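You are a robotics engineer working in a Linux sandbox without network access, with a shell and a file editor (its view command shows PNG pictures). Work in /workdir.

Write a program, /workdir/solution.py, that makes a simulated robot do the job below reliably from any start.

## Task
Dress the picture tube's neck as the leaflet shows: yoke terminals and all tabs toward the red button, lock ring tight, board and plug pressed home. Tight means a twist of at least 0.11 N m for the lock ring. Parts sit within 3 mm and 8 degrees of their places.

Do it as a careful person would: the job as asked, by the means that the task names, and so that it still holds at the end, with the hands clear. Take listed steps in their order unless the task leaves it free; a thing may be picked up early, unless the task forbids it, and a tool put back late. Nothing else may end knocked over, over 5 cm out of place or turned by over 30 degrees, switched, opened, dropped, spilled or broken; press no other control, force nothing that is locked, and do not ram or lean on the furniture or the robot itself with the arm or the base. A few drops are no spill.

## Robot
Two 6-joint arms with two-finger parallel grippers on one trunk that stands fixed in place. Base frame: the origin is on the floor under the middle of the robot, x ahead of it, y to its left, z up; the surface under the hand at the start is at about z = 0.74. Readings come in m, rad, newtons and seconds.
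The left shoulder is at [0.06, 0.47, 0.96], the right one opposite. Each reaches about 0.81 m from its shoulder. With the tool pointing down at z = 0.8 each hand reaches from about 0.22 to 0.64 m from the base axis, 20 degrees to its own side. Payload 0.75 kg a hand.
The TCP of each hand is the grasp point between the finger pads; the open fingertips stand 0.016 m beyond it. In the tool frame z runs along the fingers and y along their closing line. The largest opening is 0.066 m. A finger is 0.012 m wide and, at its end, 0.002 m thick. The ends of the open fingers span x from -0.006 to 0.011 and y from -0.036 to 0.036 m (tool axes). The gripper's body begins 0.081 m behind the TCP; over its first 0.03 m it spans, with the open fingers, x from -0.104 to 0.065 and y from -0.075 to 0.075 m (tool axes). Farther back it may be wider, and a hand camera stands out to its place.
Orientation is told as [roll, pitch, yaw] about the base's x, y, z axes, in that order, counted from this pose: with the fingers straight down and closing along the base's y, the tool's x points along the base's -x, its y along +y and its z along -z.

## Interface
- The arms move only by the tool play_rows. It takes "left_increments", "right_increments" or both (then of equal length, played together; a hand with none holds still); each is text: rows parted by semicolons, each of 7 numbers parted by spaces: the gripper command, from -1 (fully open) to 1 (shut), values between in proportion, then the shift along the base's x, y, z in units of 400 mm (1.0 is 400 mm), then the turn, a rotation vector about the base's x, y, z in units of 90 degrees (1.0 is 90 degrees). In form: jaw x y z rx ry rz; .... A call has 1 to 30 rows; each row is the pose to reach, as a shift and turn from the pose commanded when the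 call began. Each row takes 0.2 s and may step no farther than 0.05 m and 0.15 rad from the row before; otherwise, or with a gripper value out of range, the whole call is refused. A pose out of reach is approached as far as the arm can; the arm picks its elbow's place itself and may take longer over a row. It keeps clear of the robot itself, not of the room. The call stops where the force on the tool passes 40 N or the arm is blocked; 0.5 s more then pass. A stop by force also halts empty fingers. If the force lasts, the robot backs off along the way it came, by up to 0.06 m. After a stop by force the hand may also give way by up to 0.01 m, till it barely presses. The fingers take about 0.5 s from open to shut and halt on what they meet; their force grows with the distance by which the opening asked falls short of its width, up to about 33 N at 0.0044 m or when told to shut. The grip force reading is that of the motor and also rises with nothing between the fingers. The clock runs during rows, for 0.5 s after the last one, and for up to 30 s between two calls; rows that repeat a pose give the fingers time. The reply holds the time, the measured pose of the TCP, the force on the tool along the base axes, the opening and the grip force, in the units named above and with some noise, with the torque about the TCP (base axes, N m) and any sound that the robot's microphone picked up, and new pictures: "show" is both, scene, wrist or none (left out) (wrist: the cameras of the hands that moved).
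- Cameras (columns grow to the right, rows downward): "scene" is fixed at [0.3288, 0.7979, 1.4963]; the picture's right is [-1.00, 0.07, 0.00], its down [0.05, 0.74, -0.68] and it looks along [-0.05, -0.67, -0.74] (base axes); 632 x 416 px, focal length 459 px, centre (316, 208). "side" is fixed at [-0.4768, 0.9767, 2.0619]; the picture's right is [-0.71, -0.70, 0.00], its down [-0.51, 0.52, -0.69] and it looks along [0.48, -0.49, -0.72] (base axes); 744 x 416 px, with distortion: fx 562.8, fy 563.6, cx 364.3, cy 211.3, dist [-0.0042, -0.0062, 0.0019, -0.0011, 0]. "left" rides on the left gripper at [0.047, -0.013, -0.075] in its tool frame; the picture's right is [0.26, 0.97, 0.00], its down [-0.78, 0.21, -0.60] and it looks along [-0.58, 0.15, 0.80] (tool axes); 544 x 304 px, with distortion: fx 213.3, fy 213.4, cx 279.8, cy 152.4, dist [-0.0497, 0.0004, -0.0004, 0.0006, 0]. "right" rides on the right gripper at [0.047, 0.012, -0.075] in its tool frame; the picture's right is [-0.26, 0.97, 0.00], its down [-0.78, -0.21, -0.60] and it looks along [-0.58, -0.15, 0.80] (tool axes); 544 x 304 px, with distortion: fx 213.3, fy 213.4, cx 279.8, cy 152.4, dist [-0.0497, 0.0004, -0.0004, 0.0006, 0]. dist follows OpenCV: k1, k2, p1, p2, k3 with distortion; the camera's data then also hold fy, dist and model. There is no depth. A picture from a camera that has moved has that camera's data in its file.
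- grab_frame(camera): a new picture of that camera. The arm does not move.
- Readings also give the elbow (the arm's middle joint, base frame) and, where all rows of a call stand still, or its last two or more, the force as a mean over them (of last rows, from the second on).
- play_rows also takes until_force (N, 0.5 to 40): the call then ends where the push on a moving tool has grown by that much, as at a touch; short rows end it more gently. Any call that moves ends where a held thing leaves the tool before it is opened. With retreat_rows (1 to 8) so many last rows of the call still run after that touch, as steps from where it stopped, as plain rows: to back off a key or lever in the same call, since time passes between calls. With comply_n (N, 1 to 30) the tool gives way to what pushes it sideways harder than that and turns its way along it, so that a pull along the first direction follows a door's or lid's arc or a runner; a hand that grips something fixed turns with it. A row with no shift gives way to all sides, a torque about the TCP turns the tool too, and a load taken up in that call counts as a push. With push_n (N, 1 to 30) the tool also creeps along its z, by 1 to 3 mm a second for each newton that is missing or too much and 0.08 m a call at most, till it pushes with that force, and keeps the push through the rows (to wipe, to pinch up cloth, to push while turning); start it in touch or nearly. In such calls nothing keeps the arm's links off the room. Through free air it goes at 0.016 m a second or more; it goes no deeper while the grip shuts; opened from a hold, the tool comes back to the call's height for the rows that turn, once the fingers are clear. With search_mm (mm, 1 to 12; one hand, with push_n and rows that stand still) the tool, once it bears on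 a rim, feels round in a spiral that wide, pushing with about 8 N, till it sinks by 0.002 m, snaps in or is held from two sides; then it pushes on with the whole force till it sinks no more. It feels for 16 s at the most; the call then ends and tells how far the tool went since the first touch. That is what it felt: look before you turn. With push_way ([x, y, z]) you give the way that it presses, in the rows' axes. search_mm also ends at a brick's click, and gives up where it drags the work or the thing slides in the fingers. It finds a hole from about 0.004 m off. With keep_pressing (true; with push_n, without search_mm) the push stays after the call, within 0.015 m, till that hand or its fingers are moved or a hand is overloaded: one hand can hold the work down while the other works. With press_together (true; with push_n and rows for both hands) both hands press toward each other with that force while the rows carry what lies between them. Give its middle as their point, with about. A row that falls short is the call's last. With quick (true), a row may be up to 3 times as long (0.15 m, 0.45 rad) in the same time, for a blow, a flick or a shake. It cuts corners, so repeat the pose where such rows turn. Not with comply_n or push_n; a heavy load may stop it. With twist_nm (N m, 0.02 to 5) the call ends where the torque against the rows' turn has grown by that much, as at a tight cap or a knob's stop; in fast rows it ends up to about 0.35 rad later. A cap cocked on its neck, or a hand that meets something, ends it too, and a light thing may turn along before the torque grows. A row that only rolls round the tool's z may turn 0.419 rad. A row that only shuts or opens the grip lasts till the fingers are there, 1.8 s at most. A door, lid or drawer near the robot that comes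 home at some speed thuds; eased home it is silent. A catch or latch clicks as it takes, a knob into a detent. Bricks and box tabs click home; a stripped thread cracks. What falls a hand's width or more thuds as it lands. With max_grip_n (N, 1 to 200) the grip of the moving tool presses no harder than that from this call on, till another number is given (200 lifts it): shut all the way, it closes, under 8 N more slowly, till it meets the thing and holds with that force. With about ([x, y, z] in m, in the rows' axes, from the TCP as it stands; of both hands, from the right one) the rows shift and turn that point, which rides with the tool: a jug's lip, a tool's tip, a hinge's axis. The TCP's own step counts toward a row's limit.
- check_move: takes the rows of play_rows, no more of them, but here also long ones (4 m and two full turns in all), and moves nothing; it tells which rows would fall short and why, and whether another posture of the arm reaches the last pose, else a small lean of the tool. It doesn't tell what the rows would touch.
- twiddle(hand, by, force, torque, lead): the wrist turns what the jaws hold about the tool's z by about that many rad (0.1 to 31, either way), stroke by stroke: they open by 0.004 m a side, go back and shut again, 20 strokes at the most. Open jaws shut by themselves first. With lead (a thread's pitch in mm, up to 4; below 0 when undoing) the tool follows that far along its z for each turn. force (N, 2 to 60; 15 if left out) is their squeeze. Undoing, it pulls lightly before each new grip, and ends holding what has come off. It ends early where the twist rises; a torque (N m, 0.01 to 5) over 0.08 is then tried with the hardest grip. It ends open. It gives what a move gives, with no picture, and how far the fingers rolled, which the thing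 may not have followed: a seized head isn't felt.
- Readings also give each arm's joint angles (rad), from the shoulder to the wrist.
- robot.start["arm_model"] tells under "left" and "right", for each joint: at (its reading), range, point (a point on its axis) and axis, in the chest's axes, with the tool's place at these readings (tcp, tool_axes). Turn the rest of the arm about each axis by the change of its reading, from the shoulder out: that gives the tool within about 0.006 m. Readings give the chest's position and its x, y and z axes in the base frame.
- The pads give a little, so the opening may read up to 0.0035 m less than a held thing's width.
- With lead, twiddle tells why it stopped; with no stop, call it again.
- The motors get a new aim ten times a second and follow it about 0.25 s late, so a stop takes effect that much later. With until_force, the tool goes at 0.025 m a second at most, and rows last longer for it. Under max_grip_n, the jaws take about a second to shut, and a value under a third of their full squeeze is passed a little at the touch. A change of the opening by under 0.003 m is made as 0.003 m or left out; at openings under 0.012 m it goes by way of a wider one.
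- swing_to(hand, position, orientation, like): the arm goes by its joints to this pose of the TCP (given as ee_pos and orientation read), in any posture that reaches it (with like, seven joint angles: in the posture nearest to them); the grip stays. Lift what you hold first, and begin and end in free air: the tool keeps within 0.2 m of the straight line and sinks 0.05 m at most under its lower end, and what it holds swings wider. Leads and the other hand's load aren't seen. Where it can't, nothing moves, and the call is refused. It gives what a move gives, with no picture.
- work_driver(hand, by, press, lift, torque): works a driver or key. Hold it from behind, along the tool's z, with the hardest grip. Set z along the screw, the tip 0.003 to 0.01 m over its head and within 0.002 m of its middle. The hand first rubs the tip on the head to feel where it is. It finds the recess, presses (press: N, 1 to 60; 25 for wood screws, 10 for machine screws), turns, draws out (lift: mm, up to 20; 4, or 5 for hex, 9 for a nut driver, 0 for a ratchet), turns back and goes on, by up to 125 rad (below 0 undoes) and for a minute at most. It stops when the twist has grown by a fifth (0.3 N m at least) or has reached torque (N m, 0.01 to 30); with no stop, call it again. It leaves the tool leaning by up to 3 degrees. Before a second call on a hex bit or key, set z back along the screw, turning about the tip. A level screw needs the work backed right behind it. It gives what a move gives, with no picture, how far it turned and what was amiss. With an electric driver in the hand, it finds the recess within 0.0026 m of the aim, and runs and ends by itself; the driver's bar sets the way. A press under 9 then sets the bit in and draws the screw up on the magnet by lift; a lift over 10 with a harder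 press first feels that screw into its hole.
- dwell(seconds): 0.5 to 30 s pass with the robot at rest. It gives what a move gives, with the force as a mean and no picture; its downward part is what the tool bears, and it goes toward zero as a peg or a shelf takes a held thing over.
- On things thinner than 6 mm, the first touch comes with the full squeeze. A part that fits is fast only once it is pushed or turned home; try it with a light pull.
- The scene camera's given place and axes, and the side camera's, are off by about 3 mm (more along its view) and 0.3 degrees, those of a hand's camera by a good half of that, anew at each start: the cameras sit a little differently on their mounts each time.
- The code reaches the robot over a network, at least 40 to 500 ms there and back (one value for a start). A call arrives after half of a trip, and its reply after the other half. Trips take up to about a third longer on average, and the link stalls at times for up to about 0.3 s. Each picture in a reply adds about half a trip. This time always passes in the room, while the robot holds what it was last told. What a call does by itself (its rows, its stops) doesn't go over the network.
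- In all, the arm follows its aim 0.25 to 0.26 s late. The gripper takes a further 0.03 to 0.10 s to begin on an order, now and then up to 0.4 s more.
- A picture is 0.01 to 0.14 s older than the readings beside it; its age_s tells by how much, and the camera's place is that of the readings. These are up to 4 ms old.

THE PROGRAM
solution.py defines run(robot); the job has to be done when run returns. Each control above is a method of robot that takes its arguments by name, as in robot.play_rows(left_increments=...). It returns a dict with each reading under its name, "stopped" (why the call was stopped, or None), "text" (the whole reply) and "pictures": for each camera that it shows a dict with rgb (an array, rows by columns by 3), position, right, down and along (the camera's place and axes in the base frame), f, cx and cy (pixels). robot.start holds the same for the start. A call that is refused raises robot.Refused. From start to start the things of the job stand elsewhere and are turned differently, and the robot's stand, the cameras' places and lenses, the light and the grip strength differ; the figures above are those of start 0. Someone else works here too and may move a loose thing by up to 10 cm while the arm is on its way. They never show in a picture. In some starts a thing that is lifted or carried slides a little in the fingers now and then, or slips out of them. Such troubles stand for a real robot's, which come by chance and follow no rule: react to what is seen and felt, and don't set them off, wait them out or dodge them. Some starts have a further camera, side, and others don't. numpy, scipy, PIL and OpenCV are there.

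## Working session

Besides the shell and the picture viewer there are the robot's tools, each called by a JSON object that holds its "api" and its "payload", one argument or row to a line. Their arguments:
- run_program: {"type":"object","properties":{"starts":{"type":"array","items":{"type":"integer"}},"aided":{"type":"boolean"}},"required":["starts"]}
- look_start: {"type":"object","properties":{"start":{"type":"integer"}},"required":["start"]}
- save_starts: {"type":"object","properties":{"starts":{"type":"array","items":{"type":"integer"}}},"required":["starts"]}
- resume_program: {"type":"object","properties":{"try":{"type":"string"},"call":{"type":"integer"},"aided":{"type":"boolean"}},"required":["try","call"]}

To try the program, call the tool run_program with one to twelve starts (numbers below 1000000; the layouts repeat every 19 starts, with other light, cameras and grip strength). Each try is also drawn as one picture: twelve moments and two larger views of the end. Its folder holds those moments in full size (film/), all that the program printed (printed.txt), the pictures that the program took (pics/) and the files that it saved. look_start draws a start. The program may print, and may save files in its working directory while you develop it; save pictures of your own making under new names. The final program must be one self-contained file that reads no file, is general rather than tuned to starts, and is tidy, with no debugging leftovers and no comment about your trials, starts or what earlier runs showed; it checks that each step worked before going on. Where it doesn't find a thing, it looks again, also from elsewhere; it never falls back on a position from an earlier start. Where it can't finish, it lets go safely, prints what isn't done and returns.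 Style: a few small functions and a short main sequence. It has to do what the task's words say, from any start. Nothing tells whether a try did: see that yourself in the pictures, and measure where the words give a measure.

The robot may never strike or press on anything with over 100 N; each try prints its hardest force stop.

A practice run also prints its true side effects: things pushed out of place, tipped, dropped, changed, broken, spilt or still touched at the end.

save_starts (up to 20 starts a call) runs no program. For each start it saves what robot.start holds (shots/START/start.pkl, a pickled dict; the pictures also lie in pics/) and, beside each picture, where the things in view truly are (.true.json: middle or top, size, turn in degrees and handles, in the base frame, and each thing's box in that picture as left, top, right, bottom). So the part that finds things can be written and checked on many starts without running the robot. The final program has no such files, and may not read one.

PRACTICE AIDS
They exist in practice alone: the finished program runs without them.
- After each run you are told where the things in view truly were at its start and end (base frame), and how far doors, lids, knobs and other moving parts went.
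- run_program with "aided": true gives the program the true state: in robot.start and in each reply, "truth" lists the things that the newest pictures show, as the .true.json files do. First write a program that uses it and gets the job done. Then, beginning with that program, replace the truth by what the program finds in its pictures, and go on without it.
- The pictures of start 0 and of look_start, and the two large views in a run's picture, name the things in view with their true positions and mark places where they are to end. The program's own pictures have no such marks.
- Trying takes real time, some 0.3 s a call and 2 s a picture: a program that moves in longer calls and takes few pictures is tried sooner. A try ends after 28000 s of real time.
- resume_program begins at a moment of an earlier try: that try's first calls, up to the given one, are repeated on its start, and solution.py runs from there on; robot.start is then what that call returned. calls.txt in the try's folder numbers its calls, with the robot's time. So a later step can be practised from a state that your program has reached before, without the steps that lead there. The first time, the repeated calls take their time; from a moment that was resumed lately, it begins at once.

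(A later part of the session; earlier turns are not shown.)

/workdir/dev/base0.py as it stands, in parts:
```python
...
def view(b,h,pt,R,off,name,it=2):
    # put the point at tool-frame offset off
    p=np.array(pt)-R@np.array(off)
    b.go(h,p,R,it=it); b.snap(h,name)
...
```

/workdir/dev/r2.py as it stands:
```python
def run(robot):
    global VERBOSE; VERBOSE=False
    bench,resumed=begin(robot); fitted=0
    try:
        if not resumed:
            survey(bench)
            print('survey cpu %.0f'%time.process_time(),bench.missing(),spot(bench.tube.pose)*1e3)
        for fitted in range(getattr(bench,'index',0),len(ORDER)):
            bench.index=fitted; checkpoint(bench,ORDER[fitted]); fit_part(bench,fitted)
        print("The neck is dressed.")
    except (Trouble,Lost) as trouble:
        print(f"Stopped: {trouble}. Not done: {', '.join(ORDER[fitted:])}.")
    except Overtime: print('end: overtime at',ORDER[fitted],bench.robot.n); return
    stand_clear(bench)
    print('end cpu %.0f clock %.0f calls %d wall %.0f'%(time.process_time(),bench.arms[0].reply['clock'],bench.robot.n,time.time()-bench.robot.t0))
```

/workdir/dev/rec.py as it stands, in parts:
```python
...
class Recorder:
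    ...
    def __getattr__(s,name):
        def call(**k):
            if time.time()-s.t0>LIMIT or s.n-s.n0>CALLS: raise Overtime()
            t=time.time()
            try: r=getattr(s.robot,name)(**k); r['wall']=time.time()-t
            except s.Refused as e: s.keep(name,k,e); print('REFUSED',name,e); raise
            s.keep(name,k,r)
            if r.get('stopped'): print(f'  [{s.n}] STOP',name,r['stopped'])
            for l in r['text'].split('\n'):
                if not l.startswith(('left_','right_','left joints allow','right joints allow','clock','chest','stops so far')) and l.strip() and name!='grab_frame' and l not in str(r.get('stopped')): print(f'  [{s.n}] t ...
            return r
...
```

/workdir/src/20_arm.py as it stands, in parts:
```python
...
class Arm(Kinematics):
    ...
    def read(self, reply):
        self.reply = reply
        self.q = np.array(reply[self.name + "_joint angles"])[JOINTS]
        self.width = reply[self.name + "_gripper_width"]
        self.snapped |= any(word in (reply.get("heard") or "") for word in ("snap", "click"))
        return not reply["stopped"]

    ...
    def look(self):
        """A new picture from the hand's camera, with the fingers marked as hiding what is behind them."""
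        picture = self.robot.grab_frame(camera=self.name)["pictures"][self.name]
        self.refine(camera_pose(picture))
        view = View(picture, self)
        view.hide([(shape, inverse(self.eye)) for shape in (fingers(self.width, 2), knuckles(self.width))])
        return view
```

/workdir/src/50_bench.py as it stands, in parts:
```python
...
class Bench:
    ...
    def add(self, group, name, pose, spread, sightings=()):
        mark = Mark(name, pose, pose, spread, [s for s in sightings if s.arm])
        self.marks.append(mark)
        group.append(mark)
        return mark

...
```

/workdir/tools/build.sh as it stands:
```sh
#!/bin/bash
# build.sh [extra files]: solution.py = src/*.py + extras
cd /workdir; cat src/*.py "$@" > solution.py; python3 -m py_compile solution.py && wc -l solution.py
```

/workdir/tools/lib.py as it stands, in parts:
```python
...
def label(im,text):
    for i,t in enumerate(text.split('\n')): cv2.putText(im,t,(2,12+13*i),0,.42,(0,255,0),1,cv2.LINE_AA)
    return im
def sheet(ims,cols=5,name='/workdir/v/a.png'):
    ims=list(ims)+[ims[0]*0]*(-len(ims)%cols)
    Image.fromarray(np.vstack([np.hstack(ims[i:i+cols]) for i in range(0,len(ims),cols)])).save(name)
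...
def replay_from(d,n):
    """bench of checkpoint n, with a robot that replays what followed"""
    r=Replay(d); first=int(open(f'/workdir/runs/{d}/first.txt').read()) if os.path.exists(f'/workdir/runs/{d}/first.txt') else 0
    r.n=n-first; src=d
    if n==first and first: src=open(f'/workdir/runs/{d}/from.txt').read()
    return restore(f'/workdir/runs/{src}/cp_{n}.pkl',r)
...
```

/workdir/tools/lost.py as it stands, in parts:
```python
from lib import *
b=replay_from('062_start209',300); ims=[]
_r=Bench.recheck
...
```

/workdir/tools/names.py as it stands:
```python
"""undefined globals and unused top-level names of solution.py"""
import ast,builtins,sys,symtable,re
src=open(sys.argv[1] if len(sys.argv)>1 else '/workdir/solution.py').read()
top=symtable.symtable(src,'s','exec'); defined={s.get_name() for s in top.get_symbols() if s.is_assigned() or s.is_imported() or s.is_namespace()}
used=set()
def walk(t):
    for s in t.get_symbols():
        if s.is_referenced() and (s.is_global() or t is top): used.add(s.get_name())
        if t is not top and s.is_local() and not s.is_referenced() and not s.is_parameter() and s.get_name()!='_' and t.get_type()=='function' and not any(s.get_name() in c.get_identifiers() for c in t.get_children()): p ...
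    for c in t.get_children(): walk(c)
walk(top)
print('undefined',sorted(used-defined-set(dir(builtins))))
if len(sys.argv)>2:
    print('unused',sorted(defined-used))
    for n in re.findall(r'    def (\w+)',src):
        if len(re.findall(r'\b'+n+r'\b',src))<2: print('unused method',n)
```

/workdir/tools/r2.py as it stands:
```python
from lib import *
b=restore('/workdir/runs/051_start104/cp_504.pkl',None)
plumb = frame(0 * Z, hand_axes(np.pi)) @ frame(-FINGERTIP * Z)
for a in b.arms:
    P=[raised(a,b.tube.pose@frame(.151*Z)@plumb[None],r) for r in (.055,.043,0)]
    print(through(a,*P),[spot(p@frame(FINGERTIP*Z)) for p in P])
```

View /workdir/v/a.png

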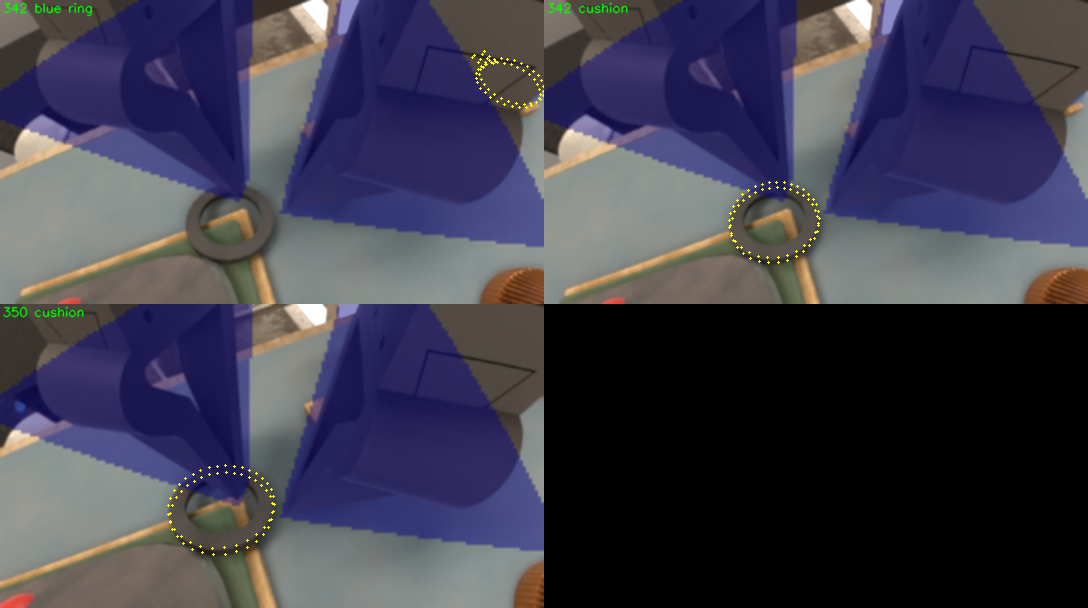

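```bash
cd /workdir/tools; cat > mask.py <<'E'
from lib import *
d='062_start209'; b=replay_from(d,63); R=b.robot.R; ims=[]; seen=set()
for i,(n,k,r) in enumerate(R):
    if isinstance(r,str) or i<63: continue
    if n!='grab_frame':
        for arm in b.arms: arm.read(r)
    elif k['camera'] in('left','right'):
        arm=[x for x in b.arms if x.name==k['camera']][0]; key=(arm.name,round(arm.width/.02))
        if key in seen: continue
        seen.add(key); b.robot.n=i-1; view=arm.look()
        im=(255*np.clip(view.image[...,:3]/235,0,1)**.75)*(0.7+.3*view.image[...,3:])+(1-view.image[...,3:])*[0,0,50]
        ims.append(label(cv2.resize(im.astype(np.uint8)[::-1,::-1],None,fx=.7,fy=.7),f'{i} {arm.name} {arm.width}'))
sheet(ims,3)
E
python mask.py; cd ..; tools/build.sh dev/rec.py dev/r2.py; python tools/names.py | tail -5
```

```text
2316 solution.py
unused local free_places yaws
unused local way_stations onward
unused local way_stations tries
unused local true_near key
undefined ['self']
```

View /workdir/v/a.png

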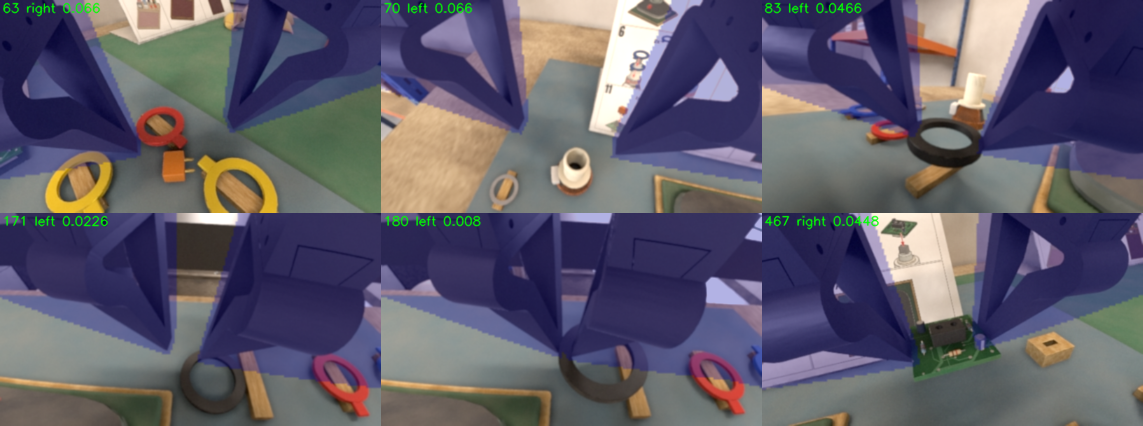

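{"api": "run_program", "payload": {
  "starts": [217,219,220,222,223,225,226,227,228,231,232,235],
  "aided": true
}}

```text
start 217: the program ran to its end; ended at 1541 s after 687 calls; force stops 0; side effects: none; picture: runs/063_start217/film.png
truly, at the start (base frame, m): rubber cushion middle [0.285, 0.16, 0.759], turned -90.0 degrees; deflection yoke middle [0.384, 0.19, 0.791], turned -45.0 degrees; magnet ring middle [0.365, -0.31, 0.758], turned -90.0 degrees; magnet ring middle [0.29, 0.24, 0.758], turned 90.0 degrees; spacer ring middle [0.37, 0.315, 0.757], turned -90.0 degrees; magnet ring middle [0.28, -0.235, 0.758], turned -90.0 degrees; magnet ring middle [0.28, 0.315, 0.758], turned -90.0 degrees; spacer ring middle [0.285, -0.16, 0.757], turned -90.0 degrees; magnet ring middle [0.29, -0.31, 0.758], turned 90.0 degrees; magnet ring middle [0.365, -0.235, 0.758], turned -90.0 degrees; lock ring middle [0.37, -0.16, 0.754], turned -90.0 degrees; neck board middle [0.455, -0.18, 0.76], turned -90.0 degrees; spark gap plug middle [0.404, -0.335, 0.754], turned 92.0 degrees; picture tube middle [0.375, 0.0, 0.841], turned -90.0 degrees; tube job board middle [0.44, 0.0, 0.752], turned -90.0 degrees; tube leaflet middle [0.601, 0.0, 0.881], turned -90.0 degrees
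truly, at the end (base frame, m): rubber cushion middle [0.375, 0.001, 0.821], turned 76.0 degrees; deflection yoke middle [0.372, -0.001, 0.867], turned -90.0 degrees; magnet ring middle [0.37, -0.001, 0.868], turned -90.0 degrees; magnet ring middle [0.369, -0.001, 0.864], turned -90.0 degrees; spacer ring middle [0.374, -0.001, 0.871], turned -162.0 degrees; magnet ring middle [0.368, -0.001, 0.875], turned -90.0 degrees; magnet ring middle [0.369, -0.001, 0.879], turned -90.0 degrees; spacer ring middle [0.374, -0.001, 0.882], turned 89.0 degrees; magnet ring middle [0.369, -0.001, 0.886], turned -92.0 degrees; magnet ring middle [0.369, -0.001, 0.89], turned -92.0 degrees; lock ring middle [0.374, -0.001, 0.898], turned -53.0 degrees; neck board middle [0.375, 0.0, 0.935], turned -91.0 degrees; spark gap plug middle [0.375, 0.0, 0.951], turned 89.0 degrees; pocket torch middle [0.285, -0.685, 0.787], turned -86.0 degrees; valve carton middle [0.215, -0.685, 0.778], turned -86.0 degrees
The neck is dressed.
end cpu 182 clock 762 calls 687 wall 1534

start 219: the program ran to its end; ended at 1672 s after 789 calls; force stops 0; side effects: none; picture: runs/063_start219/film.png
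truly, at the start (base frame, m): rubber cushion middle [0.285, 0.16, 0.759], turned -90.0 degrees; deflection yoke middle [0.375, 0.221, 0.791], turned 67.0 degrees; magnet ring middle [0.365, -0.31, 0.758], turned -90.0 degrees; magnet ring middle [0.29, 0.24, 0.758], turned 90.0 degrees; spacer ring middle [0.37, 0.315, 0.757], turned -90.0 degrees; magnet ring middle [0.28, -0.235, 0.758], turned -90.0 degrees; magnet ring middle [0.28, 0.315, 0.758], turned -90.0 degrees; spacer ring middle [0.285, -0.16, 0.757], turned -90.0 degrees; magnet ring middle [0.29, -0.31, 0.758], turned 90.0 degrees; magnet ring middle [0.365, -0.235, 0.758], turned -90.0 degrees; lock ring middle [0.261, -0.033, 0.754], turned 171.0 degrees; neck board middle [0.455, -0.18, 0.76], turned -90.0 degrees; spark gap plug middle [0.247, -0.367, 0.752], turned 42.0 degrees; picture tube middle [0.375, 0.0, 0.841], turned -90.0 degrees; tube job board middle [0.44, 0.0, 0.752], turned -90.0 degrees; tube leaflet middle [0.601, 0.0, 0.881], turned -90.0 degrees
truly, at the end (base frame, m): rubber cushion middle [0.375, 0.0, 0.821], turned 29.0 degrees; deflection yoke middle [0.372, -0.001, 0.867], turned -88.0 degrees; magnet ring middle [0.37, 0.0, 0.864], turned -88.0 degrees; magnet ring middle [0.37, 0.0, 0.868], turned -87.0 degrees; spacer ring middle [0.375, 0.0, 0.882], turned 178.0 degrees; magnet ring middle [0.37, 0.0, 0.875], turned -90.0 degrees; magnet ring middle [0.369, 0.0, 0.879], turned -92.0 degrees; spacer ring middle [0.375, 0.0, 0.871], turned 89.0 degrees; magnet ring middle [0.369, 0.0, 0.886], turned -92.0 degrees; magnet ring middle [0.37, 0.0, 0.89], turned -90.0 degrees; lock ring middle [0.375, -0.001, 0.898], turned 34.0 degrees; neck board middle [0.375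, 0.0, 0.935], turned -90.0 degrees; spark gap plug middle [0.375, 0.0, 0.952], turned 90.0 degrees; pocket torch middle [0.285, -0.685, 0.787], turned -86.0 degrees; valve carton middle [0.215, -0.685, 0.778], turned -86.0 degrees
Setback: the yoke is not seen to sit right.
The neck is dressed.
end cpu 247 clock 923 calls 789 wall 1678

start 220: the program ran to its end; ended at 1544 s after 792 calls; force stops 0; side effects: none; picture: runs/063_start220/film.png
truly, at the start (base frame, m): rubber cushion middle [0.235, 0.21, 0.759], turned -90.0 degrees; deflection yoke middle [0.337, 0.293, 0.791], turned -121.0 degrees; magnet ring middle [0.315, -0.26, 0.758], turned -90.0 degrees; magnet ring middle [0.24, 0.29, 0.758], turned 90.0 degrees; spacer ring middle [0.32, 0.365, 0.757], turned -90.0 degrees; magnet ring middle [0.23, -0.185, 0.758], turned -90.0 degrees; magnet ring middle [0.23, 0.365, 0.758], turned -90.0 degrees; spacer ring middle [0.235, -0.11, 0.757], turned -90.0 degrees; magnet ring middle [0.24, -0.26, 0.758], turned 90.0 degrees; magnet ring middle [0.315, -0.185, 0.758], turned -90.0 degrees; lock ring middle [0.311, -0.086, 0.754], turned 165.0 degrees; neck board middle [0.405, -0.13, 0.76], turned -90.0 degrees; spark gap plug middle [0.28, -0.29, 0.754], turned 40.0 degrees; picture tube middle [0.325, 0.05, 0.841], turned -90.0 degrees; tube job board middle [0.39, 0.05, 0.752], turned -90.0 degrees; tube leaflet middle [0.551, 0.05, 0.881], turned -90.0 degrees
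truly, at the end (base frame, m): rubber cushion middle [0.324, 0.049, 0.821], turned 10.0 degrees; deflection yoke middle [0.322, 0.051, 0.867], turned -91.0 degrees; magnet ring middle [0.319, 0.05, 0.868], turned -91.0 degrees; magnet ring middle [0.319, 0.05, 0.864], turned -91.0 degrees; spacer ring middle [0.325, 0.05, 0.871], turned 89.0 degrees; magnet ring middle [0.319, 0.051, 0.879], turned -92.0 degrees; magnet ring middle [0.319, 0.051, 0.875], turned -92.0 degrees; spacer ring middle [0.324, 0.051, 0.882], turned 131.0 degrees; magnet ring middle [0.319, 0.052, 0.89], turned -92.0 degrees; magnet ring middle [0.319, 0.051, 0.886], turned -92.0 degrees; lock ring middle [0.324, 0.051, 0.898], turned 155.0 degrees; neck board middle [0.325, 0.05, 0.935], turned -90.0 degrees; spark gap plug middle [0.325, 0.05, 0.952], turned 90.0 degrees; pocket torch middle [0.235, -0.635, 0.787], turned -86.0 degrees; valve carton middle [0.165, -0.635, 0.778], turned -86.0 degrees; screen cloth middle [0.443, -0.736, 0.76], its own corners [[0.327, -0.691, 0.741], [0.374, -0.81, 0.741], [0.508, -0.753, 0.741], [0.455, -0.635, 0.741]], 20% lying open
Setback: the cushion is not seen to sit right.
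Setback: the cushion is not where it was.
Setback: the plug is not where it was.
The neck is dressed.
end cpu 304 clock 1340 calls 792 wall 1752

start 222: the program ran to its end; ended at 1558 s after 849 calls; force stops 0; side effects: none; picture: runs/063_start222/film.png
truly, at the start (base frame, m): rubber cushion middle [0.285, 0.16, 0.759], turned -90.0 degrees; deflection yoke middle [0.443, 0.318, 0.791], turned -173.0 degrees; magnet ring middle [0.365, -0.31, 0.758], turned -90.0 degrees; magnet ring middle [0.29, 0.24, 0.758], turned 90.0 degrees; spacer ring middle [0.37, 0.315, 0.757], turned -90.0 degrees; magnet ring middle [0.28, -0.235, 0.758], turned -90.0 degrees; magnet ring middle [0.28, 0.315, 0.758], turned -90.0 degrees; spacer ring middle [0.285, -0.16, 0.757], turned -90.0 degrees; magnet ring middle [0.29, -0.31, 0.758], turned 90.0 degrees; magnet ring middle [0.365, -0.235, 0.758], turned -90.0 degrees; lock ring middle [0.254, -0.098, 0.754], turned 118.0 degrees; neck board middle [0.438, -0.168, 0.76], turned 153.0 degrees; spark gap plug middle [0.475, -0.359, 0.754], turned -176.0 degrees; picture tube middle [0.375, 0.0, 0.841], turned -90.0 degrees; tube job board middle [0.44, 0.0, 0.752], turned -90.0 degrees; tube leaflet middle [0.601, 0.0, 0.881], turned -90.0 degrees
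truly, at the end (base frame, m): rubber cushion middle [0.376, 0.001, 0.821], turned 89.0 degrees; deflection yoke middle [0.373, 0.0, 0.867], turned -90.0 degrees; magnet ring middle [0.37, 0.0, 0.868], turned -90.0 degrees; magnet ring middle [0.37, 0.0, 0.864], turned -90.0 degrees; spacer ring middle [0.376, 0.001, 0.882], turned 97.0 degrees; magnet ring middle [0.371, 0.001, 0.875], turned -93.0 degrees; magnet ring middle [0.371, 0.001, 0.879], turned -93.0 degrees; spacer ring middle [0.376, 0.001, 0.871], turned 103.0 degrees; magnet ring middle [0.371, 0.002, 0.89], turned -94.0 degrees; magnet ring middle [0.371, 0.002, 0.886], turned -94.0 degrees; lock ring middle [0.376, 0.0, 0.898], turned -63.0 degrees; neck board middle [0.375, 0.0, 0.935], turned -91.0 degrees; spark gap plug middle [0.375, 0.0, 0.951], turned 89.0 degrees; pocket torch middle [0.285, -0.685, 0.787], turned -86.0 degrees; valve carton middle [0.215, -0.685, 0.778], turned -86.0 degrees
Setback: the right arm does not get to its place.
The neck is dressed.
end cpu 209 clock 733 calls 849 wall 1651

start 223: the program ran to its end; ended at 601 s after 263 calls; force stops 1, the hardest at 59 N; side effects: none; picture: runs/063_start223/film.png
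truly, at the start (base frame, m): rubber cushion middle [0.335, 0.31, 0.759], turned -90.0 degrees; deflection yoke middle [0.433, 0.378, 0.791], turned 81.0 degrees; magnet ring middle [0.415, -0.16, 0.758], turned -90.0 degrees; magnet ring middle [0.34, 0.39, 0.758], turned 90.0 degrees; spacer ring middle [0.42, 0.465, 0.757], turned -90.0 degrees; magnet ring middle [0.33, -0.085, 0.758], turned -90.0 degrees; magnet ring middle [0.33, 0.465, 0.758], turned -90.0 degrees; spacer ring middle [0.335, -0.01, 0.757], turned -90.0 degrees; magnet ring middle [0.34, -0.16, 0.758], turned 90.0 degrees; magnet ring middle [0.415, -0.085, 0.758], turned -90.0 degrees; lock ring middle [0.561, -0.096, 0.754], turned 6.0 degrees; neck board middle [0.464, 0.003, 0.76], turned -169.0 degrees; spark gap plug middle [0.378, -0.221, 0.75], turned -138.0 degrees; picture tube middle [0.425, 0.15, 0.841], turned -90.0 degrees; tube job board middle [0.49, 0.15, 0.752], turned -90.0 degrees; tube leaflet middle [0.651, 0.15, 0.881], turned -90.0 degrees
truly, at the end (base frame, m): rubber cushion middle [0.326, 0.303, 0.759], turned -90.0 degrees; deflection yoke middle [0.431, 0.314, 0.791], turned 81.0 degrees; magnet ring middle [0.415, -0.16, 0.758], turned -90.0 degrees; magnet ring middle [0.34, 0.39, 0.758], turned 90.0 degrees; spacer ring middle [0.42, 0.465, 0.757], turned -90.0 degrees; magnet ring middle [0.33, -0.085, 0.758], turned -90.0 degrees; magnet ring middle [0.33, 0.465, 0.758], turned -90.0 degrees; spacer ring middle [0.335, -0.01, 0.757], turned -90.0 degrees; magnet ring middle [0.34, -0.16, 0.758], turned 90.0 degrees; magnet ring middle [0.415, -0.085, 0.758], turned -90.0 degrees; lock ring middle [0.561, -0.096, 0.754], turned 6.0 degrees; neck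 board middle [0.464, 0.003, 0.76], turned -169.0 degrees; spark gap plug middle [0.378, -0.222, 0.75], turned -138.0 degrees; pocket torch middle [0.335, -0.535, 0.787], turned -86.0 degrees; valve carton middle [0.265, -0.535, 0.778], turned -86.0 degrees
Setback: the cushion has slipped out of the fingers.
Setback: the left arm does not get to its place.
Setback: the left arm does not get to its place.
Setback: the left arm does not get to its place.
Setback: the left arm does not get to its place.
Setback: the left arm does not get to its place.
Setback: the left arm does not get to its place.
Setback: the left arm does not get to its place.
Setback: the left arm does not get to its place.
Setback: the left arm does not get to its place.
Stopped: the cushion could not be fitted. Not done: cushion, yoke, red ring, red ring, spacer, blue ring, blue ring, spacer, yellow ring, yellow ring, lock ring, board, plug.
end cpu 215 clock 601 calls 263 wall 937

start 225: the program ran to its end; ended at 1369 s after 742 calls; force stops 0; side effects: none; picture: runs/063_start225/film.png
truly, at the start (base frame, m): rubber cushion middle [0.285, 0.16, 0.759], turned -90.0 degrees; deflection yoke middle [0.442, 0.26, 0.791], turned -11.0 degrees; magnet ring middle [0.365, -0.31, 0.758], turned -90.0 degrees; magnet ring middle [0.29, 0.24, 0.758], turned 90.0 degrees; spacer ring middle [0.37, 0.315, 0.757], turned -90.0 degrees; magnet ring middle [0.28, -0.235, 0.758], turned -90.0 degrees; magnet ring middle [0.28, 0.315, 0.758], turned -90.0 degrees; spacer ring middle [0.285, -0.16, 0.757], turned -90.0 degrees; magnet ring middle [0.29, -0.31, 0.758], turned 90.0 degrees; magnet ring middle [0.365, -0.235, 0.758], turned -90.0 degrees; lock ring middle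 [0.37, -0.16, 0.754], turned -90.0 degrees; neck board middle [0.459, -0.202, 0.76], turned 158.0 degrees; spark gap plug middle [0.34, -0.38, 0.746], turned -165.0 degrees; picture tube middle [0.375, 0.0, 0.841], turned -90.0 degrees; tube job board middle [0.44, 0.0, 0.752], turned -90.0 degrees; tube leaflet middle [0.601, 0.0, 0.881], turned -90.0 degrees
truly, at the end (base frame, m): rubber cushion middle [0.376, 0.001, 0.821], turned 88.0 degrees; deflection yoke middle [0.373, -0.001, 0.867], turned -90.0 degrees; magnet ring middle [0.371, -0.001, 0.864], turned -87.0 degrees; magnet ring middle [0.371, 0.0, 0.868], turned -90.0 degrees; spacer ring middle [0.375, 0.0, 0.882], turned 12.0 degrees; magnet ring middle [0.37, 0.0, 0.875], turned -91.0 degrees; magnet ring middle [0.37, 0.0, 0.879], turned -91.0 degrees; spacer ring middle [0.376, 0.0, 0.871], turned 89.0 degrees; magnet ring middle [0.371, 0.0, 0.89], turned -93.0 degrees; magnet ring middle [0.371, 0.0, 0.886], turned -93.0 degrees; lock ring middle [0.375, -0.001, 0.898], turned 58.0 degrees; neck board middle [0.375, 0.0, 0.935], turned -89.0 degrees; spark gap plug middle [0.375, 0.0, 0.952], turned 91.0 degrees; pocket torch middle [0.285, -0.685, 0.787], turned -86.0 degrees; valve carton middle [0.215, -0.685, 0.778], turned -86.0 degrees
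The neck is dressed.
end cpu 157 clock 684 calls 742 wall 1445

start 226: the program ran to its end; ended at 1576 s after 816 calls; force stops 0; side effects: none; picture: runs/063_start226/film.png
truly, at the start (base frame, m): rubber cushion middle [0.335, 0.31, 0.759], turned -90.0 degrees; deflection yoke middle [0.441, 0.365, 0.791], turned -92.0 degrees; magnet ring middle [0.415, -0.16, 0.758], turned -90.0 degrees; magnet ring middle [0.34, 0.39, 0.758], turned 90.0 degrees; spacer ring middle [0.42, 0.465, 0.757], turned -90.0 degrees; magnet ring middle [0.33, -0.085, 0.758], turned -90.0 degrees; magnet ring middle [0.33, 0.465, 0.758], turned -90.0 degrees; spacer ring middle [0.335, -0.01, 0.757], turned -90.0 degrees; magnet ring middle [0.34, -0.16, 0.758], turned 90.0 degrees; magnet ring middle [0.415, -0.085, 0.758], turned -90.0 degrees; lock ring middle [0.433, -0.019, 0.754], turned -109.0 degrees; neck board middle [0.505, -0.03, 0.76], turned -90.0 degrees; spark gap plug middle [0.471, -0.181, 0.754], turned 49.0 degrees; picture tube middle [0.425, 0.15, 0.841], turned -90.0 degrees; tube job board middle [0.49, 0.15, 0.752], turned -90.0 degrees; tube leaflet middle [0.651, 0.15, 0.881], turned -90.0 degrees
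truly, at the end (base frame, m): rubber cushion middle [0.424, 0.149, 0.821], turned 148.0 degrees; deflection yoke middle [0.422, 0.149, 0.867], turned -91.0 degrees; magnet ring middle [0.419, 0.149, 0.868], turned -91.0 degrees; magnet ring middle [0.418, 0.149, 0.864], turned -91.0 degrees; spacer ring middle [0.424, 0.149, 0.882], turned -93.0 degrees; magnet ring middle [0.419, 0.149, 0.879], turned -92.0 degrees; magnet ring middle [0.419, 0.149, 0.875], turned -90.0 degrees; spacer ring middle [0.424, 0.149, 0.871], turned 103.0 degrees; magnet ring middle [0.419, 0.149, 0.89], turned -93.0 degrees; magnet ring middle [0.419, 0.149, 0.886], turned -93.0 degrees; lock ring middle [0.425, 0.149, 0.898], turned 88.0 degrees; neck board middle [0.425, 0.15, 0.935], turned -89.0 degrees; spark gap plug middle [0.425, 0.15, 0.952], turned 91.0 degrees; pocket torch middle [0.335, -0.535, 0.787], turned -86.0 degrees; valve carton middle [0.265, -0.535, 0.778], turned -86.0 degrees
The neck is dressed.
end cpu 283 clock 1576 calls 816 wall 1710

start 227: the program ran to its end; ended at 2192 s after 1065 calls; force stops 0; side effects: none; picture: runs/063_start227/film.png
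truly, at the start (base frame, m): rubber cushion middle [0.285, 0.16, 0.759], turned -90.0 degrees; deflection yoke middle [0.402, 0.201, 0.791], turned 54.0 degrees; magnet ring middle [0.365, -0.31, 0.758], turned -90.0 degrees; magnet ring middle [0.29, 0.24, 0.758], turned 90.0 degrees; spacer ring middle [0.37, 0.315, 0.757], turned -90.0 degrees; magnet ring middle [0.28, -0.235, 0.758], turned -90.0 degrees; magnet ring middle [0.28, 0.315, 0.758], turned -90.0 degrees; spacer ring middle [0.285, -0.16, 0.757], turned -90.0 degrees; magnet ring middle [0.29, -0.31, 0.758], turned 90.0 degrees; magnet ring middle [0.365, -0.235, 0.758], turned -90.0 degrees; lock ring middle [0.393, -0.163, 0.754], turned 165.0 degrees; neck board middle [0.455, -0.18, 0.76], turned -90.0 degrees; spark gap plug middle [0.268, -0.285, 0.758], turned -156.0 degrees; picture tube middle [0.375, 0.0, 0.841], turned -90.0 degrees; tube job board middle [0.44, 0.0, 0.752], turned -90.0 degrees; tube leaflet middle [0.601, 0.0, 0.881], turned -90.0 degrees
truly, at the end (base frame, m): rubber cushion middle [0.374, 0.001, 0.821], turned 104.0 degrees; deflection yoke middle [0.373, 0.0, 0.867], turned -88.0 degrees; magnet ring middle [0.37, 0.001, 0.864], turned -90.0 degrees; magnet ring middle [0.37, 0.001, 0.868], turned -90.0 degrees; spacer ring middle [0.376, 0.001, 0.882], turned 180.0 degrees; magnet ring middle [0.37, 0.001, 0.879], turned -90.0 degrees; magnet ring middle [0.37, 0.001, 0.875], turned -90.0 degrees; spacer ring middle [0.375, 0.001, 0.871], turned 90.0 degrees; magnet ring middle [0.37, 0.0, 0.89], turned -91.0 degrees; magnet ring middle [0.37, 0.001, 0.886], turned -91.0 degrees; lock ring middle [0.375, 0.0, 0.898], turned -167.0 degrees; neck board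 middle [0.375, 0.0, 0.935], turned -91.0 degrees; spark gap plug middle [0.358, -0.003, 0.95], turned 81.0 degrees; pocket torch middle [0.285, -0.685, 0.787], turned -86.0 degrees; valve carton middle [0.215, -0.685, 0.778], turned -86.0 degrees
Setback: the right arm does not get to its place.
Setback: the plug is not seen in the fingers.
Setback: the plug is not seen in the fingers.
Setback: the right arm finds no free way.
Setback: the plug is not seen to sit right.
Stopped: the plug is nowhere to be seen. Not done: plug.
end cpu 407 clock 2192 calls 1065 wall 2163

start 228: the program ran to its end; ended at 1919 s after 975 calls; force stops 0; side effects: none; picture: runs/063_start228/film.png
truly, at the start (base frame, m): rubber cushion middle [0.335, 0.31, 0.759], turned -90.0 degrees; deflection yoke middle [0.467, 0.372, 0.791], turned -158.0 degrees; magnet ring middle [0.415, -0.16, 0.758], turned -90.0 degrees; magnet ring middle [0.34, 0.39, 0.758], turned 90.0 degrees; spacer ring middle [0.42, 0.465, 0.757], turned -90.0 degrees; magnet ring middle [0.33, -0.085, 0.758], turned -90.0 degrees; magnet ring middle [0.33, 0.465, 0.758], turned -90.0 degrees; spacer ring middle [0.335, -0.01, 0.757], turned -90.0 degrees; magnet ring middle [0.34, -0.16, 0.758], turned 90.0 degrees; magnet ring middle [0.415, -0.085, 0.758], turned -90.0 degrees; lock ring middle [0.436, 0.011, 0.754], turned -136.0 degrees; neck board middle [0.505, -0.03, 0.76], turned -90.0 degrees; spark gap plug middle [0.378, -0.146, 0.754], turned 138.0 degrees; picture tube middle [0.425, 0.15, 0.841], turned -90.0 degrees; tube job board middle [0.49, 0.15, 0.752], turned -90.0 degrees; tube leaflet middle [0.651, 0.15, 0.881], turned -90.0 degrees
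truly, at the end (base frame, m): rubber cushion middle [0.425, 0.149, 0.821], turned -177.0 degrees; deflection yoke middle [0.422, 0.15, 0.867], turned -89.0 degrees; magnet ring middle [0.419, 0.15, 0.868], turned -89.0 degrees; magnet ring middle [0.419, 0.15, 0.864], turned -89.0 degrees; spacer ring middle [0.424, 0.149, 0.871], turned 91.0 degrees; magnet ring middle [0.419, 0.149, 0.879], turned -89.0 degrees; magnet ring middle [0.419, 0.149, 0.875], turned -89.0 degrees; spacer ring middle [0.425, 0.15, 0.882], turned 106.0 degrees; magnet ring middle [0.419, 0.15, 0.89], turned -89.0 degrees; magnet ring middle [0.419, 0.15, 0.886], turned -89.0 degrees; lock ring middle [0.425, 0.15, 0.898], turned 24.0 degrees; neck board middle [0.425, 0.15, 0.935], turned -90.0 degrees; spark gap plug middle [0.425, 0.149, 0.952], turned 90.0 degrees; pocket torch middle [0.335, -0.535, 0.787], turned -86.0 degrees; valve carton middle [0.265, -0.535, 0.778], turned -86.0 degrees
Setback: the cushion is not seen to sit right.
Setback: the right arm does not get to its place.
The neck is dressed.
end cpu 390 clock 1919 calls 975 wall 1953

start 231: the program ran to its end; ended at 1311 s after 710 calls; force stops 0; side effects: none; picture: runs/063_start231/film.png
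truly, at the start (base frame, m): rubber cushion middle [0.285, 0.16, 0.759], turned -90.0 degrees; deflection yoke middle [0.41, 0.233, 0.791], turned -5.0 degrees; magnet ring middle [0.365, -0.31, 0.758], turned -90.0 degrees; magnet ring middle [0.29, 0.24, 0.758], turned 90.0 degrees; spacer ring middle [0.37, 0.315, 0.757], turned -90.0 degrees; magnet ring middle [0.28, -0.235, 0.758], turned -90.0 degrees; magnet ring middle [0.28, 0.315, 0.758], turned -90.0 degrees; spacer ring middle [0.285, -0.16, 0.757], turned -90.0 degrees; magnet ring middle [0.29, -0.31, 0.758], turned 90.0 degrees; magnet ring middle [0.365, -0.235, 0.758], turned -90.0 degrees; lock ring middle [0.253, -0.091, 0.754], turned -146.0 degrees; neck board middle [0.428, -0.135, 0.76], turned -94.0 degrees; spark gap plug middle [0.356, -0.357, 0.754], turned 158.0 degrees; picture tube middle [0.375, 0.0, 0.841], turned -90.0 degrees; tube job board middle [0.44, 0.0, 0.752], turned -90.0 degrees; tube leaflet middle [0.601, 0.0, 0.881], turned -90.0 degrees
truly, at the end (base frame, m): rubber cushion middle [0.376, -0.001, 0.821], turned 41.0 degrees; deflection yoke middle [0.373, 0.0, 0.867], turned -93.0 degrees; magnet ring middle [0.37, 0.0, 0.864], turned -93.0 degrees; magnet ring middle [0.37, 0.001, 0.868], turned -92.0 degrees; spacer ring middle [0.375, -0.001, 0.871], turned 130.0 degrees; magnet ring middle [0.37, -0.001, 0.875], turned -93.0 degrees; magnet ring middle [0.369, -0.001, 0.879], turned -91.0 degrees; spacer ring middle [0.375, -0.001, 0.882], turned 135.0 degrees; magnet ring middle [0.37, 0.0, 0.886], turned -93.0 degrees; magnet ring middle [0.369, -0.001, 0.89], turned -94.0 degrees; lock ring middle [0.375, 0.0, 0.898], turned 23.0 degrees; neck board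 middle [0.375, 0.0, 0.935], turned -91.0 degrees; spark gap plug middle [0.375, 0.0, 0.952], turned 89.0 degrees; pocket torch middle [0.285, -0.685, 0.787], turned -86.0 degrees; valve carton middle [0.215, -0.685, 0.778], turned -86.0 degrees
Setback: the left arm does not get to its place.
The neck is dressed.
end cpu 165 clock 632 calls 710 wall 1471

start 232: the program ran to its end; ended at 1385 s after 771 calls; force stops 0; side effects: none; picture: runs/063_start232/film.png
truly, at the start (base frame, m): rubber cushion middle [0.285, 0.36, 0.759], turned -90.0 degrees; deflection yoke middle [0.426, 0.416, 0.791], turned 31.0 degrees; magnet ring middle [0.365, -0.11, 0.758], turned -90.0 degrees; magnet ring middle [0.29, 0.44, 0.758], turned 90.0 degrees; spacer ring middle [0.37, 0.515, 0.757], turned -90.0 degrees; magnet ring middle [0.28, -0.035, 0.758], turned -90.0 degrees; magnet ring middle [0.28, 0.515, 0.758], turned -90.0 degrees; spacer ring middle [0.285, 0.04, 0.757], turned -90.0 degrees; magnet ring middle [0.29, -0.11, 0.758], turned 90.0 degrees; magnet ring middle [0.365, -0.035, 0.758], turned -90.0 degrees; lock ring middle [0.37, 0.04, 0.754], turned -90.0 degrees; neck board middle [0.437, 0.005, 0.76], turned 132.0 degrees; spark gap plug middle [0.38, -0.143, 0.754], turned -82.0 degrees; pocket torch middle [0.285, -0.485, 0.787], turned -86.0 degrees; screen cloth middle [0.493, -0.586, 0.76], its own corners [[0.377, -0.541, 0.741], [0.424, -0.66, 0.741], [0.558, -0.603, 0.741], [0.505, -0.485, 0.741]], 20% lying open; valve carton middle [0.215, -0.485, 0.778], turned -86.0 degrees
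truly, at the end (base frame, m): rubber cushion middle [0.374, 0.2, 0.821], turned 110.0 degrees; deflection yoke middle [0.372, 0.2, 0.867], turned -88.0 degrees; magnet ring middle [0.37, 0.2, 0.868], turned -88.0 degrees; magnet ring middle [0.369, 0.2, 0.864], turned -88.0 degrees; spacer ring middle [0.374, 0.2, 0.871], turned 98.0 degrees; magnet ring middle [0.369, 0.2, 0.875], turned -88.0 degrees; magnet ring middle [0.369, 0.2, 0.879], turned -88.0 degrees; spacer ring middle [0.374, 0.2, 0.882], turned 92.0 degrees; magnet ring middle [0.37, 0.2, 0.89], turned -88.0 degrees; magnet ring middle [0.369, 0.201, 0.886], turned -88.0 degrees; lock ring middle [0.375, 0.201, 0.898], turned 82.0 degrees; neck board middle [0.375, 0.2, 0.935], turned -90.0 degrees; spark gap plug middle [0.375, 0.2, 0.952], turned 90.0 degrees; pocket torch middle [0.285, -0.485, 0.787], turned -86.0 degrees; valve carton middle [0.215, -0.485, 0.778], turned -86.0 degrees; screen cloth middle [0.493, -0.586, 0.76], its own corners [[0.377, -0.541, 0.741], [0.424, -0.66, 0.741], [0.558, -0.603, 0.741], [0.505, -0.485, 0.741]], 20% lying open
The neck is dressed.
end cpu 206 clock 1385 calls 771 wall 1545

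start 235: the program ran to its end; ended at 1565 s after 818 calls; force stops 0; side effects: none; picture: runs/063_start235/film.png
truly, at the start (base frame, m): rubber cushion middle [0.285, 0.31, 0.759], turned -90.0 degrees; deflection yoke middle [0.446, 0.496, 0.791], turned 65.0 degrees; magnet ring middle [0.365, -0.16, 0.758], turned -90.0 degrees; magnet ring middle [0.29, 0.39, 0.758], turned 90.0 degrees; spacer ring middle [0.37, 0.465, 0.757], turned -90.0 degrees; magnet ring middle [0.28, -0.085, 0.758], turned -90.0 degrees; magnet ring middle [0.28, 0.465, 0.758], turned -90.0 degrees; spacer ring middle [0.285, -0.01, 0.757], turned -90.0 degrees; magnet ring middle [0.29, -0.16, 0.758], turned 90.0 degrees; magnet ring middle [0.365, -0.085, 0.758], turned -90.0 degrees; lock ring middle [0.347, -0.008, 0.754], turned -111.0 degrees; neck board middle [0.427, 0.007, 0.76], turned -47.0 degrees; spark gap plug middle [0.51, -0.155, 0.754], turned 178.0 degrees; picture tube middle [0.375, 0.15, 0.841], turned -90.0 degrees; tube job board middle [0.44, 0.15, 0.752], turned -90.0 degrees; tube leaflet middle [0.601, 0.15, 0.881], turned -90.0 degrees
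truly, at the end (base frame, m): rubber cushion middle [0.375, 0.151, 0.821], turned 58.0 degrees; deflection yoke middle [0.372, 0.151, 0.867], turned -92.0 degrees; magnet ring middle [0.369, 0.151, 0.868], turned -92.0 degrees; magnet ring middle [0.369, 0.151, 0.864], turned -92.0 degrees; spacer ring middle [0.375, 0.15, 0.882], turned 87.0 degrees; magnet ring middle [0.37, 0.15, 0.879], turned -92.0 degrees; magnet ring middle [0.369, 0.151, 0.875], turned -92.0 degrees; magnet ring middle [0.37, 0.15, 0.89], turned -94.0 degrees; magnet ring middle [0.37, 0.151, 0.886], turned -92.0 degrees; lock ring middle [0.375, 0.151, 0.898], turned 39.0 degrees; neck board middle [0.375, 0.15, 0.935], turned -89.0 degrees; spark gap plug middle [0.375, 0.15, 0.952], turned 91.0 degrees; pocket torch middle [0.285, -0.535, 0.787], turned -86.0 degrees; valve carton middle [0.215, -0.535, 0.778], turned -86.0 degrees; screen cloth middle [0.493, -0.636, 0.76], its own corners [[0.377, -0.591, 0.741], [0.424, -0.71, 0.741], [0.558, -0.653, 0.741], [0.505, -0.535, 0.741]], 20% lying open
Setback: the plug is not where it was.
Setback: the left arm does not get to its place.
The neck is dressed.
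end cpu 260 clock 1565 calls 818 wall 1733
```

```bash
cd /workdir; cp -r src old/src_063; wc -l src/*; cat runs/063_start223/log.txt | cut -c1-220 | tail -70
```

```text
   124 src/10_geom.py
   188 src/15_shapes.py
   250 src/20_arm.py
   241 src/30_vision.py
   106 src/40_map.py
   236 src/50_bench.py
   232 src/55_ways.py
   412 src/60_hold.py
   211 src/65_seat.py
   222 src/70_finish.py
  2222 total
   found yoke 0.67 [432.67 376.72 748.  ] -59.999999999989896
   found holder 0.72 [ 507.06 -129.32  748.  ] -8.646156765528999e-16
   found cushion 0.68 [337.73 309.43 756.  ] 4.170113693709771e-15
   found spacer 0.59 [423.74 464.08 756.  ] -4.233063452404143e-16
   found spacer 0.58 [335.41 -12.51 756.  ] 6.1910870347538564e-15
   found board 0.56 [464.11   0.56 748.  ] -79.9999999999835
   found plug 0.56 [ 369.39 -220.04  754.  ] -40.04807294409127
   shifted yoke 19.35014039658344
   found lock ring 0.44 [ 560.58 -102.65  748.  ] -5.212102361537118e-16
   turned plug 0.51 160.0000000000503
   examined lock ring [ 560.02 -100.64  748.6 ] slant 0 [np.float64(0.85), np.float64(1.0), np.float64(0.75)]
   examined plug [ 378.89 -227.05  748.28] slant 72 [np.float64(0.87), np.float64(0.93), np.float64(0.89)]
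survey cpu 62 [] [426.22 146.69 748.06]
== checkpoint 78 cushion cpu 62
   turned yoke 0.67 39.99999999999052
cushion left cost 0.82 lean 40 True [ 0.97  0.45  2.36 -1.32  0.74  2.57] cpu 71 164.3
   lost yoke 0.03741459461229263
   mark [-0.08  0.01  0.3   0.01  0.31  0.  ] True 0.69
   mark [ 0.16 -0.03  0.13 -0.02  0.04  0.  ] True 0.66
   width 0.0475 0.055 1.0 [-0.29 -0.81 -0.43  0.18  0.03  0.36]
   cushion [0.11]
Setback: the cushion has slipped out of the fingers.
   found cushion 0.65 [328.01 301.02 756.  ] 2.182613053953915e-15
   examined cushion [327.67 300.94 757.84] slant 0 [np.float64(0.7), np.float64(0.78), np.float64(0.77)]
cushion left cost 0.67 lean 40 True [ 0.32  0.65  1.84  0.37  1.27 -2.82] cpu 92 220.6
   mark [-0.11 -0.08 -0.58 -0.24  0.22  0.  ] True 0.67
   mark [-0.07  0.   -1.55 -0.37 -0.03  0.  ] True 0.61
Setback: the left arm does not get to its place.
   examined cushion [327.72 300.96 757.75] slant 0 [np.float64(0.69), np.float64(0.75), np.float64(0.71)]
cushion left cost 0.58 lean 40 True [ 0.31  0.65  1.86  0.39  1.25 -2.8 ] cpu 106 266.6
   mark [-0.06  0.08 -0.39  0.09  0.13  0.  ] True 0.65
   mark [ 0.07  0.17 -1.42 -0.1  -0.11  0.  ] True 0.57
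Setback: the left arm does not get to its place.
   examined cushion [327.89 300.88 757.79] slant 0 [np.float64(0.69), np.float64(0.79), np.float64(0.72)]
cushion left cost 0.98 lean 40 True [ 0.2   0.55  2.08  0.67  1.03 -2.68] cpu 123 312.3
   mark [-0.12 -0.1  -0.7  -0.24  0.1   0.  ] True 0.65
Setback: the left arm does not get to its place.
   examined cushion [328.13 300.91 757.56] slant 0 [np.float64(0.64), np.float64(0.79), np.float64(0.74)]
cushion left cost 0.83 lean 40 True [ 0.23  0.59  1.99  0.57  1.12 -2.71] cpu 137 354.8
   mark [ 0.12  0.02 -0.48  0.29 -0.24  0.  ] True 0.66
  [168] STOP play_rows stopped in row 5 (left hand): the force on the tool passed its limit at 59 N (the readings are from after the stop); the commanded pose is now the measured one
Setback: the left arm does not get to its place.
   examined cushion [328.09 300.7  757.86] slant 0 [np.float64(0.72), np.float64(0.79), np.float64(0.75)]
cushion left cost 0.84 lean 48 True [ 0.28  0.74  1.76  0.41  1.4  -2.84] cpu 152 389.9
   mark [ 0.11  0.01 -0.56 -0.06 -0.28  0.  ] True 0.6
Setback: the left arm does not get to its place.
   examined cushion [327.95 300.81 757.96] slant 0 [np.float64(0.7), np.float64(0.75), np.float64(0.76)]
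cushion left cost 0.61 lean 40 True [ 0.2   0.55  2.07  0.67  1.04 -2.68] cpu 165 431.8
   mark [-0.07  0.09 -0.65  0.18  0.17  0.  ] True 0.65
Setback: the left arm does not get to its place.
   examined cushion [328.02 300.9  757.5 ] slant 0 [np.float64(0.64), np.float64(0.79), np.float64(0.76)]
cushion left cost 0.69 lean 40 True [ 0.3   0.65  1.86  0.4   1.25 -2.8 ] cpu 181 470.2
   mark [ 0.06  0.01 -0.34 -0.12 -0.32  0.  ] True 0.64
   mark [-0.09 -0.09 -1.22  0.02 -0.35  0.  ] True 0.59
Setback: the left arm does not get to its place.
   examined cushion [328.1  300.78 757.61] slant 0 [np.float64(0.67), np.float64(0.72), np.float64(0.79)]
cushion left cost 0.53 lean 40 True [ 0.33  0.66  1.83  0.35  1.28 -2.82] cpu 196 515.3
   mark [-0.04 -0.04 -0.28 -0.12  0.2   0.  ] True 0.69
   mark [-0.09  0.07 -1.29 -0.12  0.11  0.  ] True 0.59
Setback: the left arm does not get to its place.
   examined cushion [327.95 300.63 757.91] slant 0 [np.float64(0.7), np.float64(0.72), np.float64(0.73)]
cushion left cost 0.58 lean 40 True [ 0.36  0.68  1.79  0.3   1.32 -2.87] cpu 212 559.5
   mark [-0.09 -0.04 -0.49 -0.11  0.16  0.  ] True 0.68
   mark [-0.03  0.12 -1.56 -0.02 -0.07  0.  ] True 0.56
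Setback: the left arm does not get to its place.
Stopped: the cushion could not be fitted. Not done: cushion, yoke, red ring, red ring, spacer, blue ring, blue ring, spacer, yellow ring, yellow ring, lock ring, board, plug.
end cpu 215 clock 601 calls 263 wall 937
```

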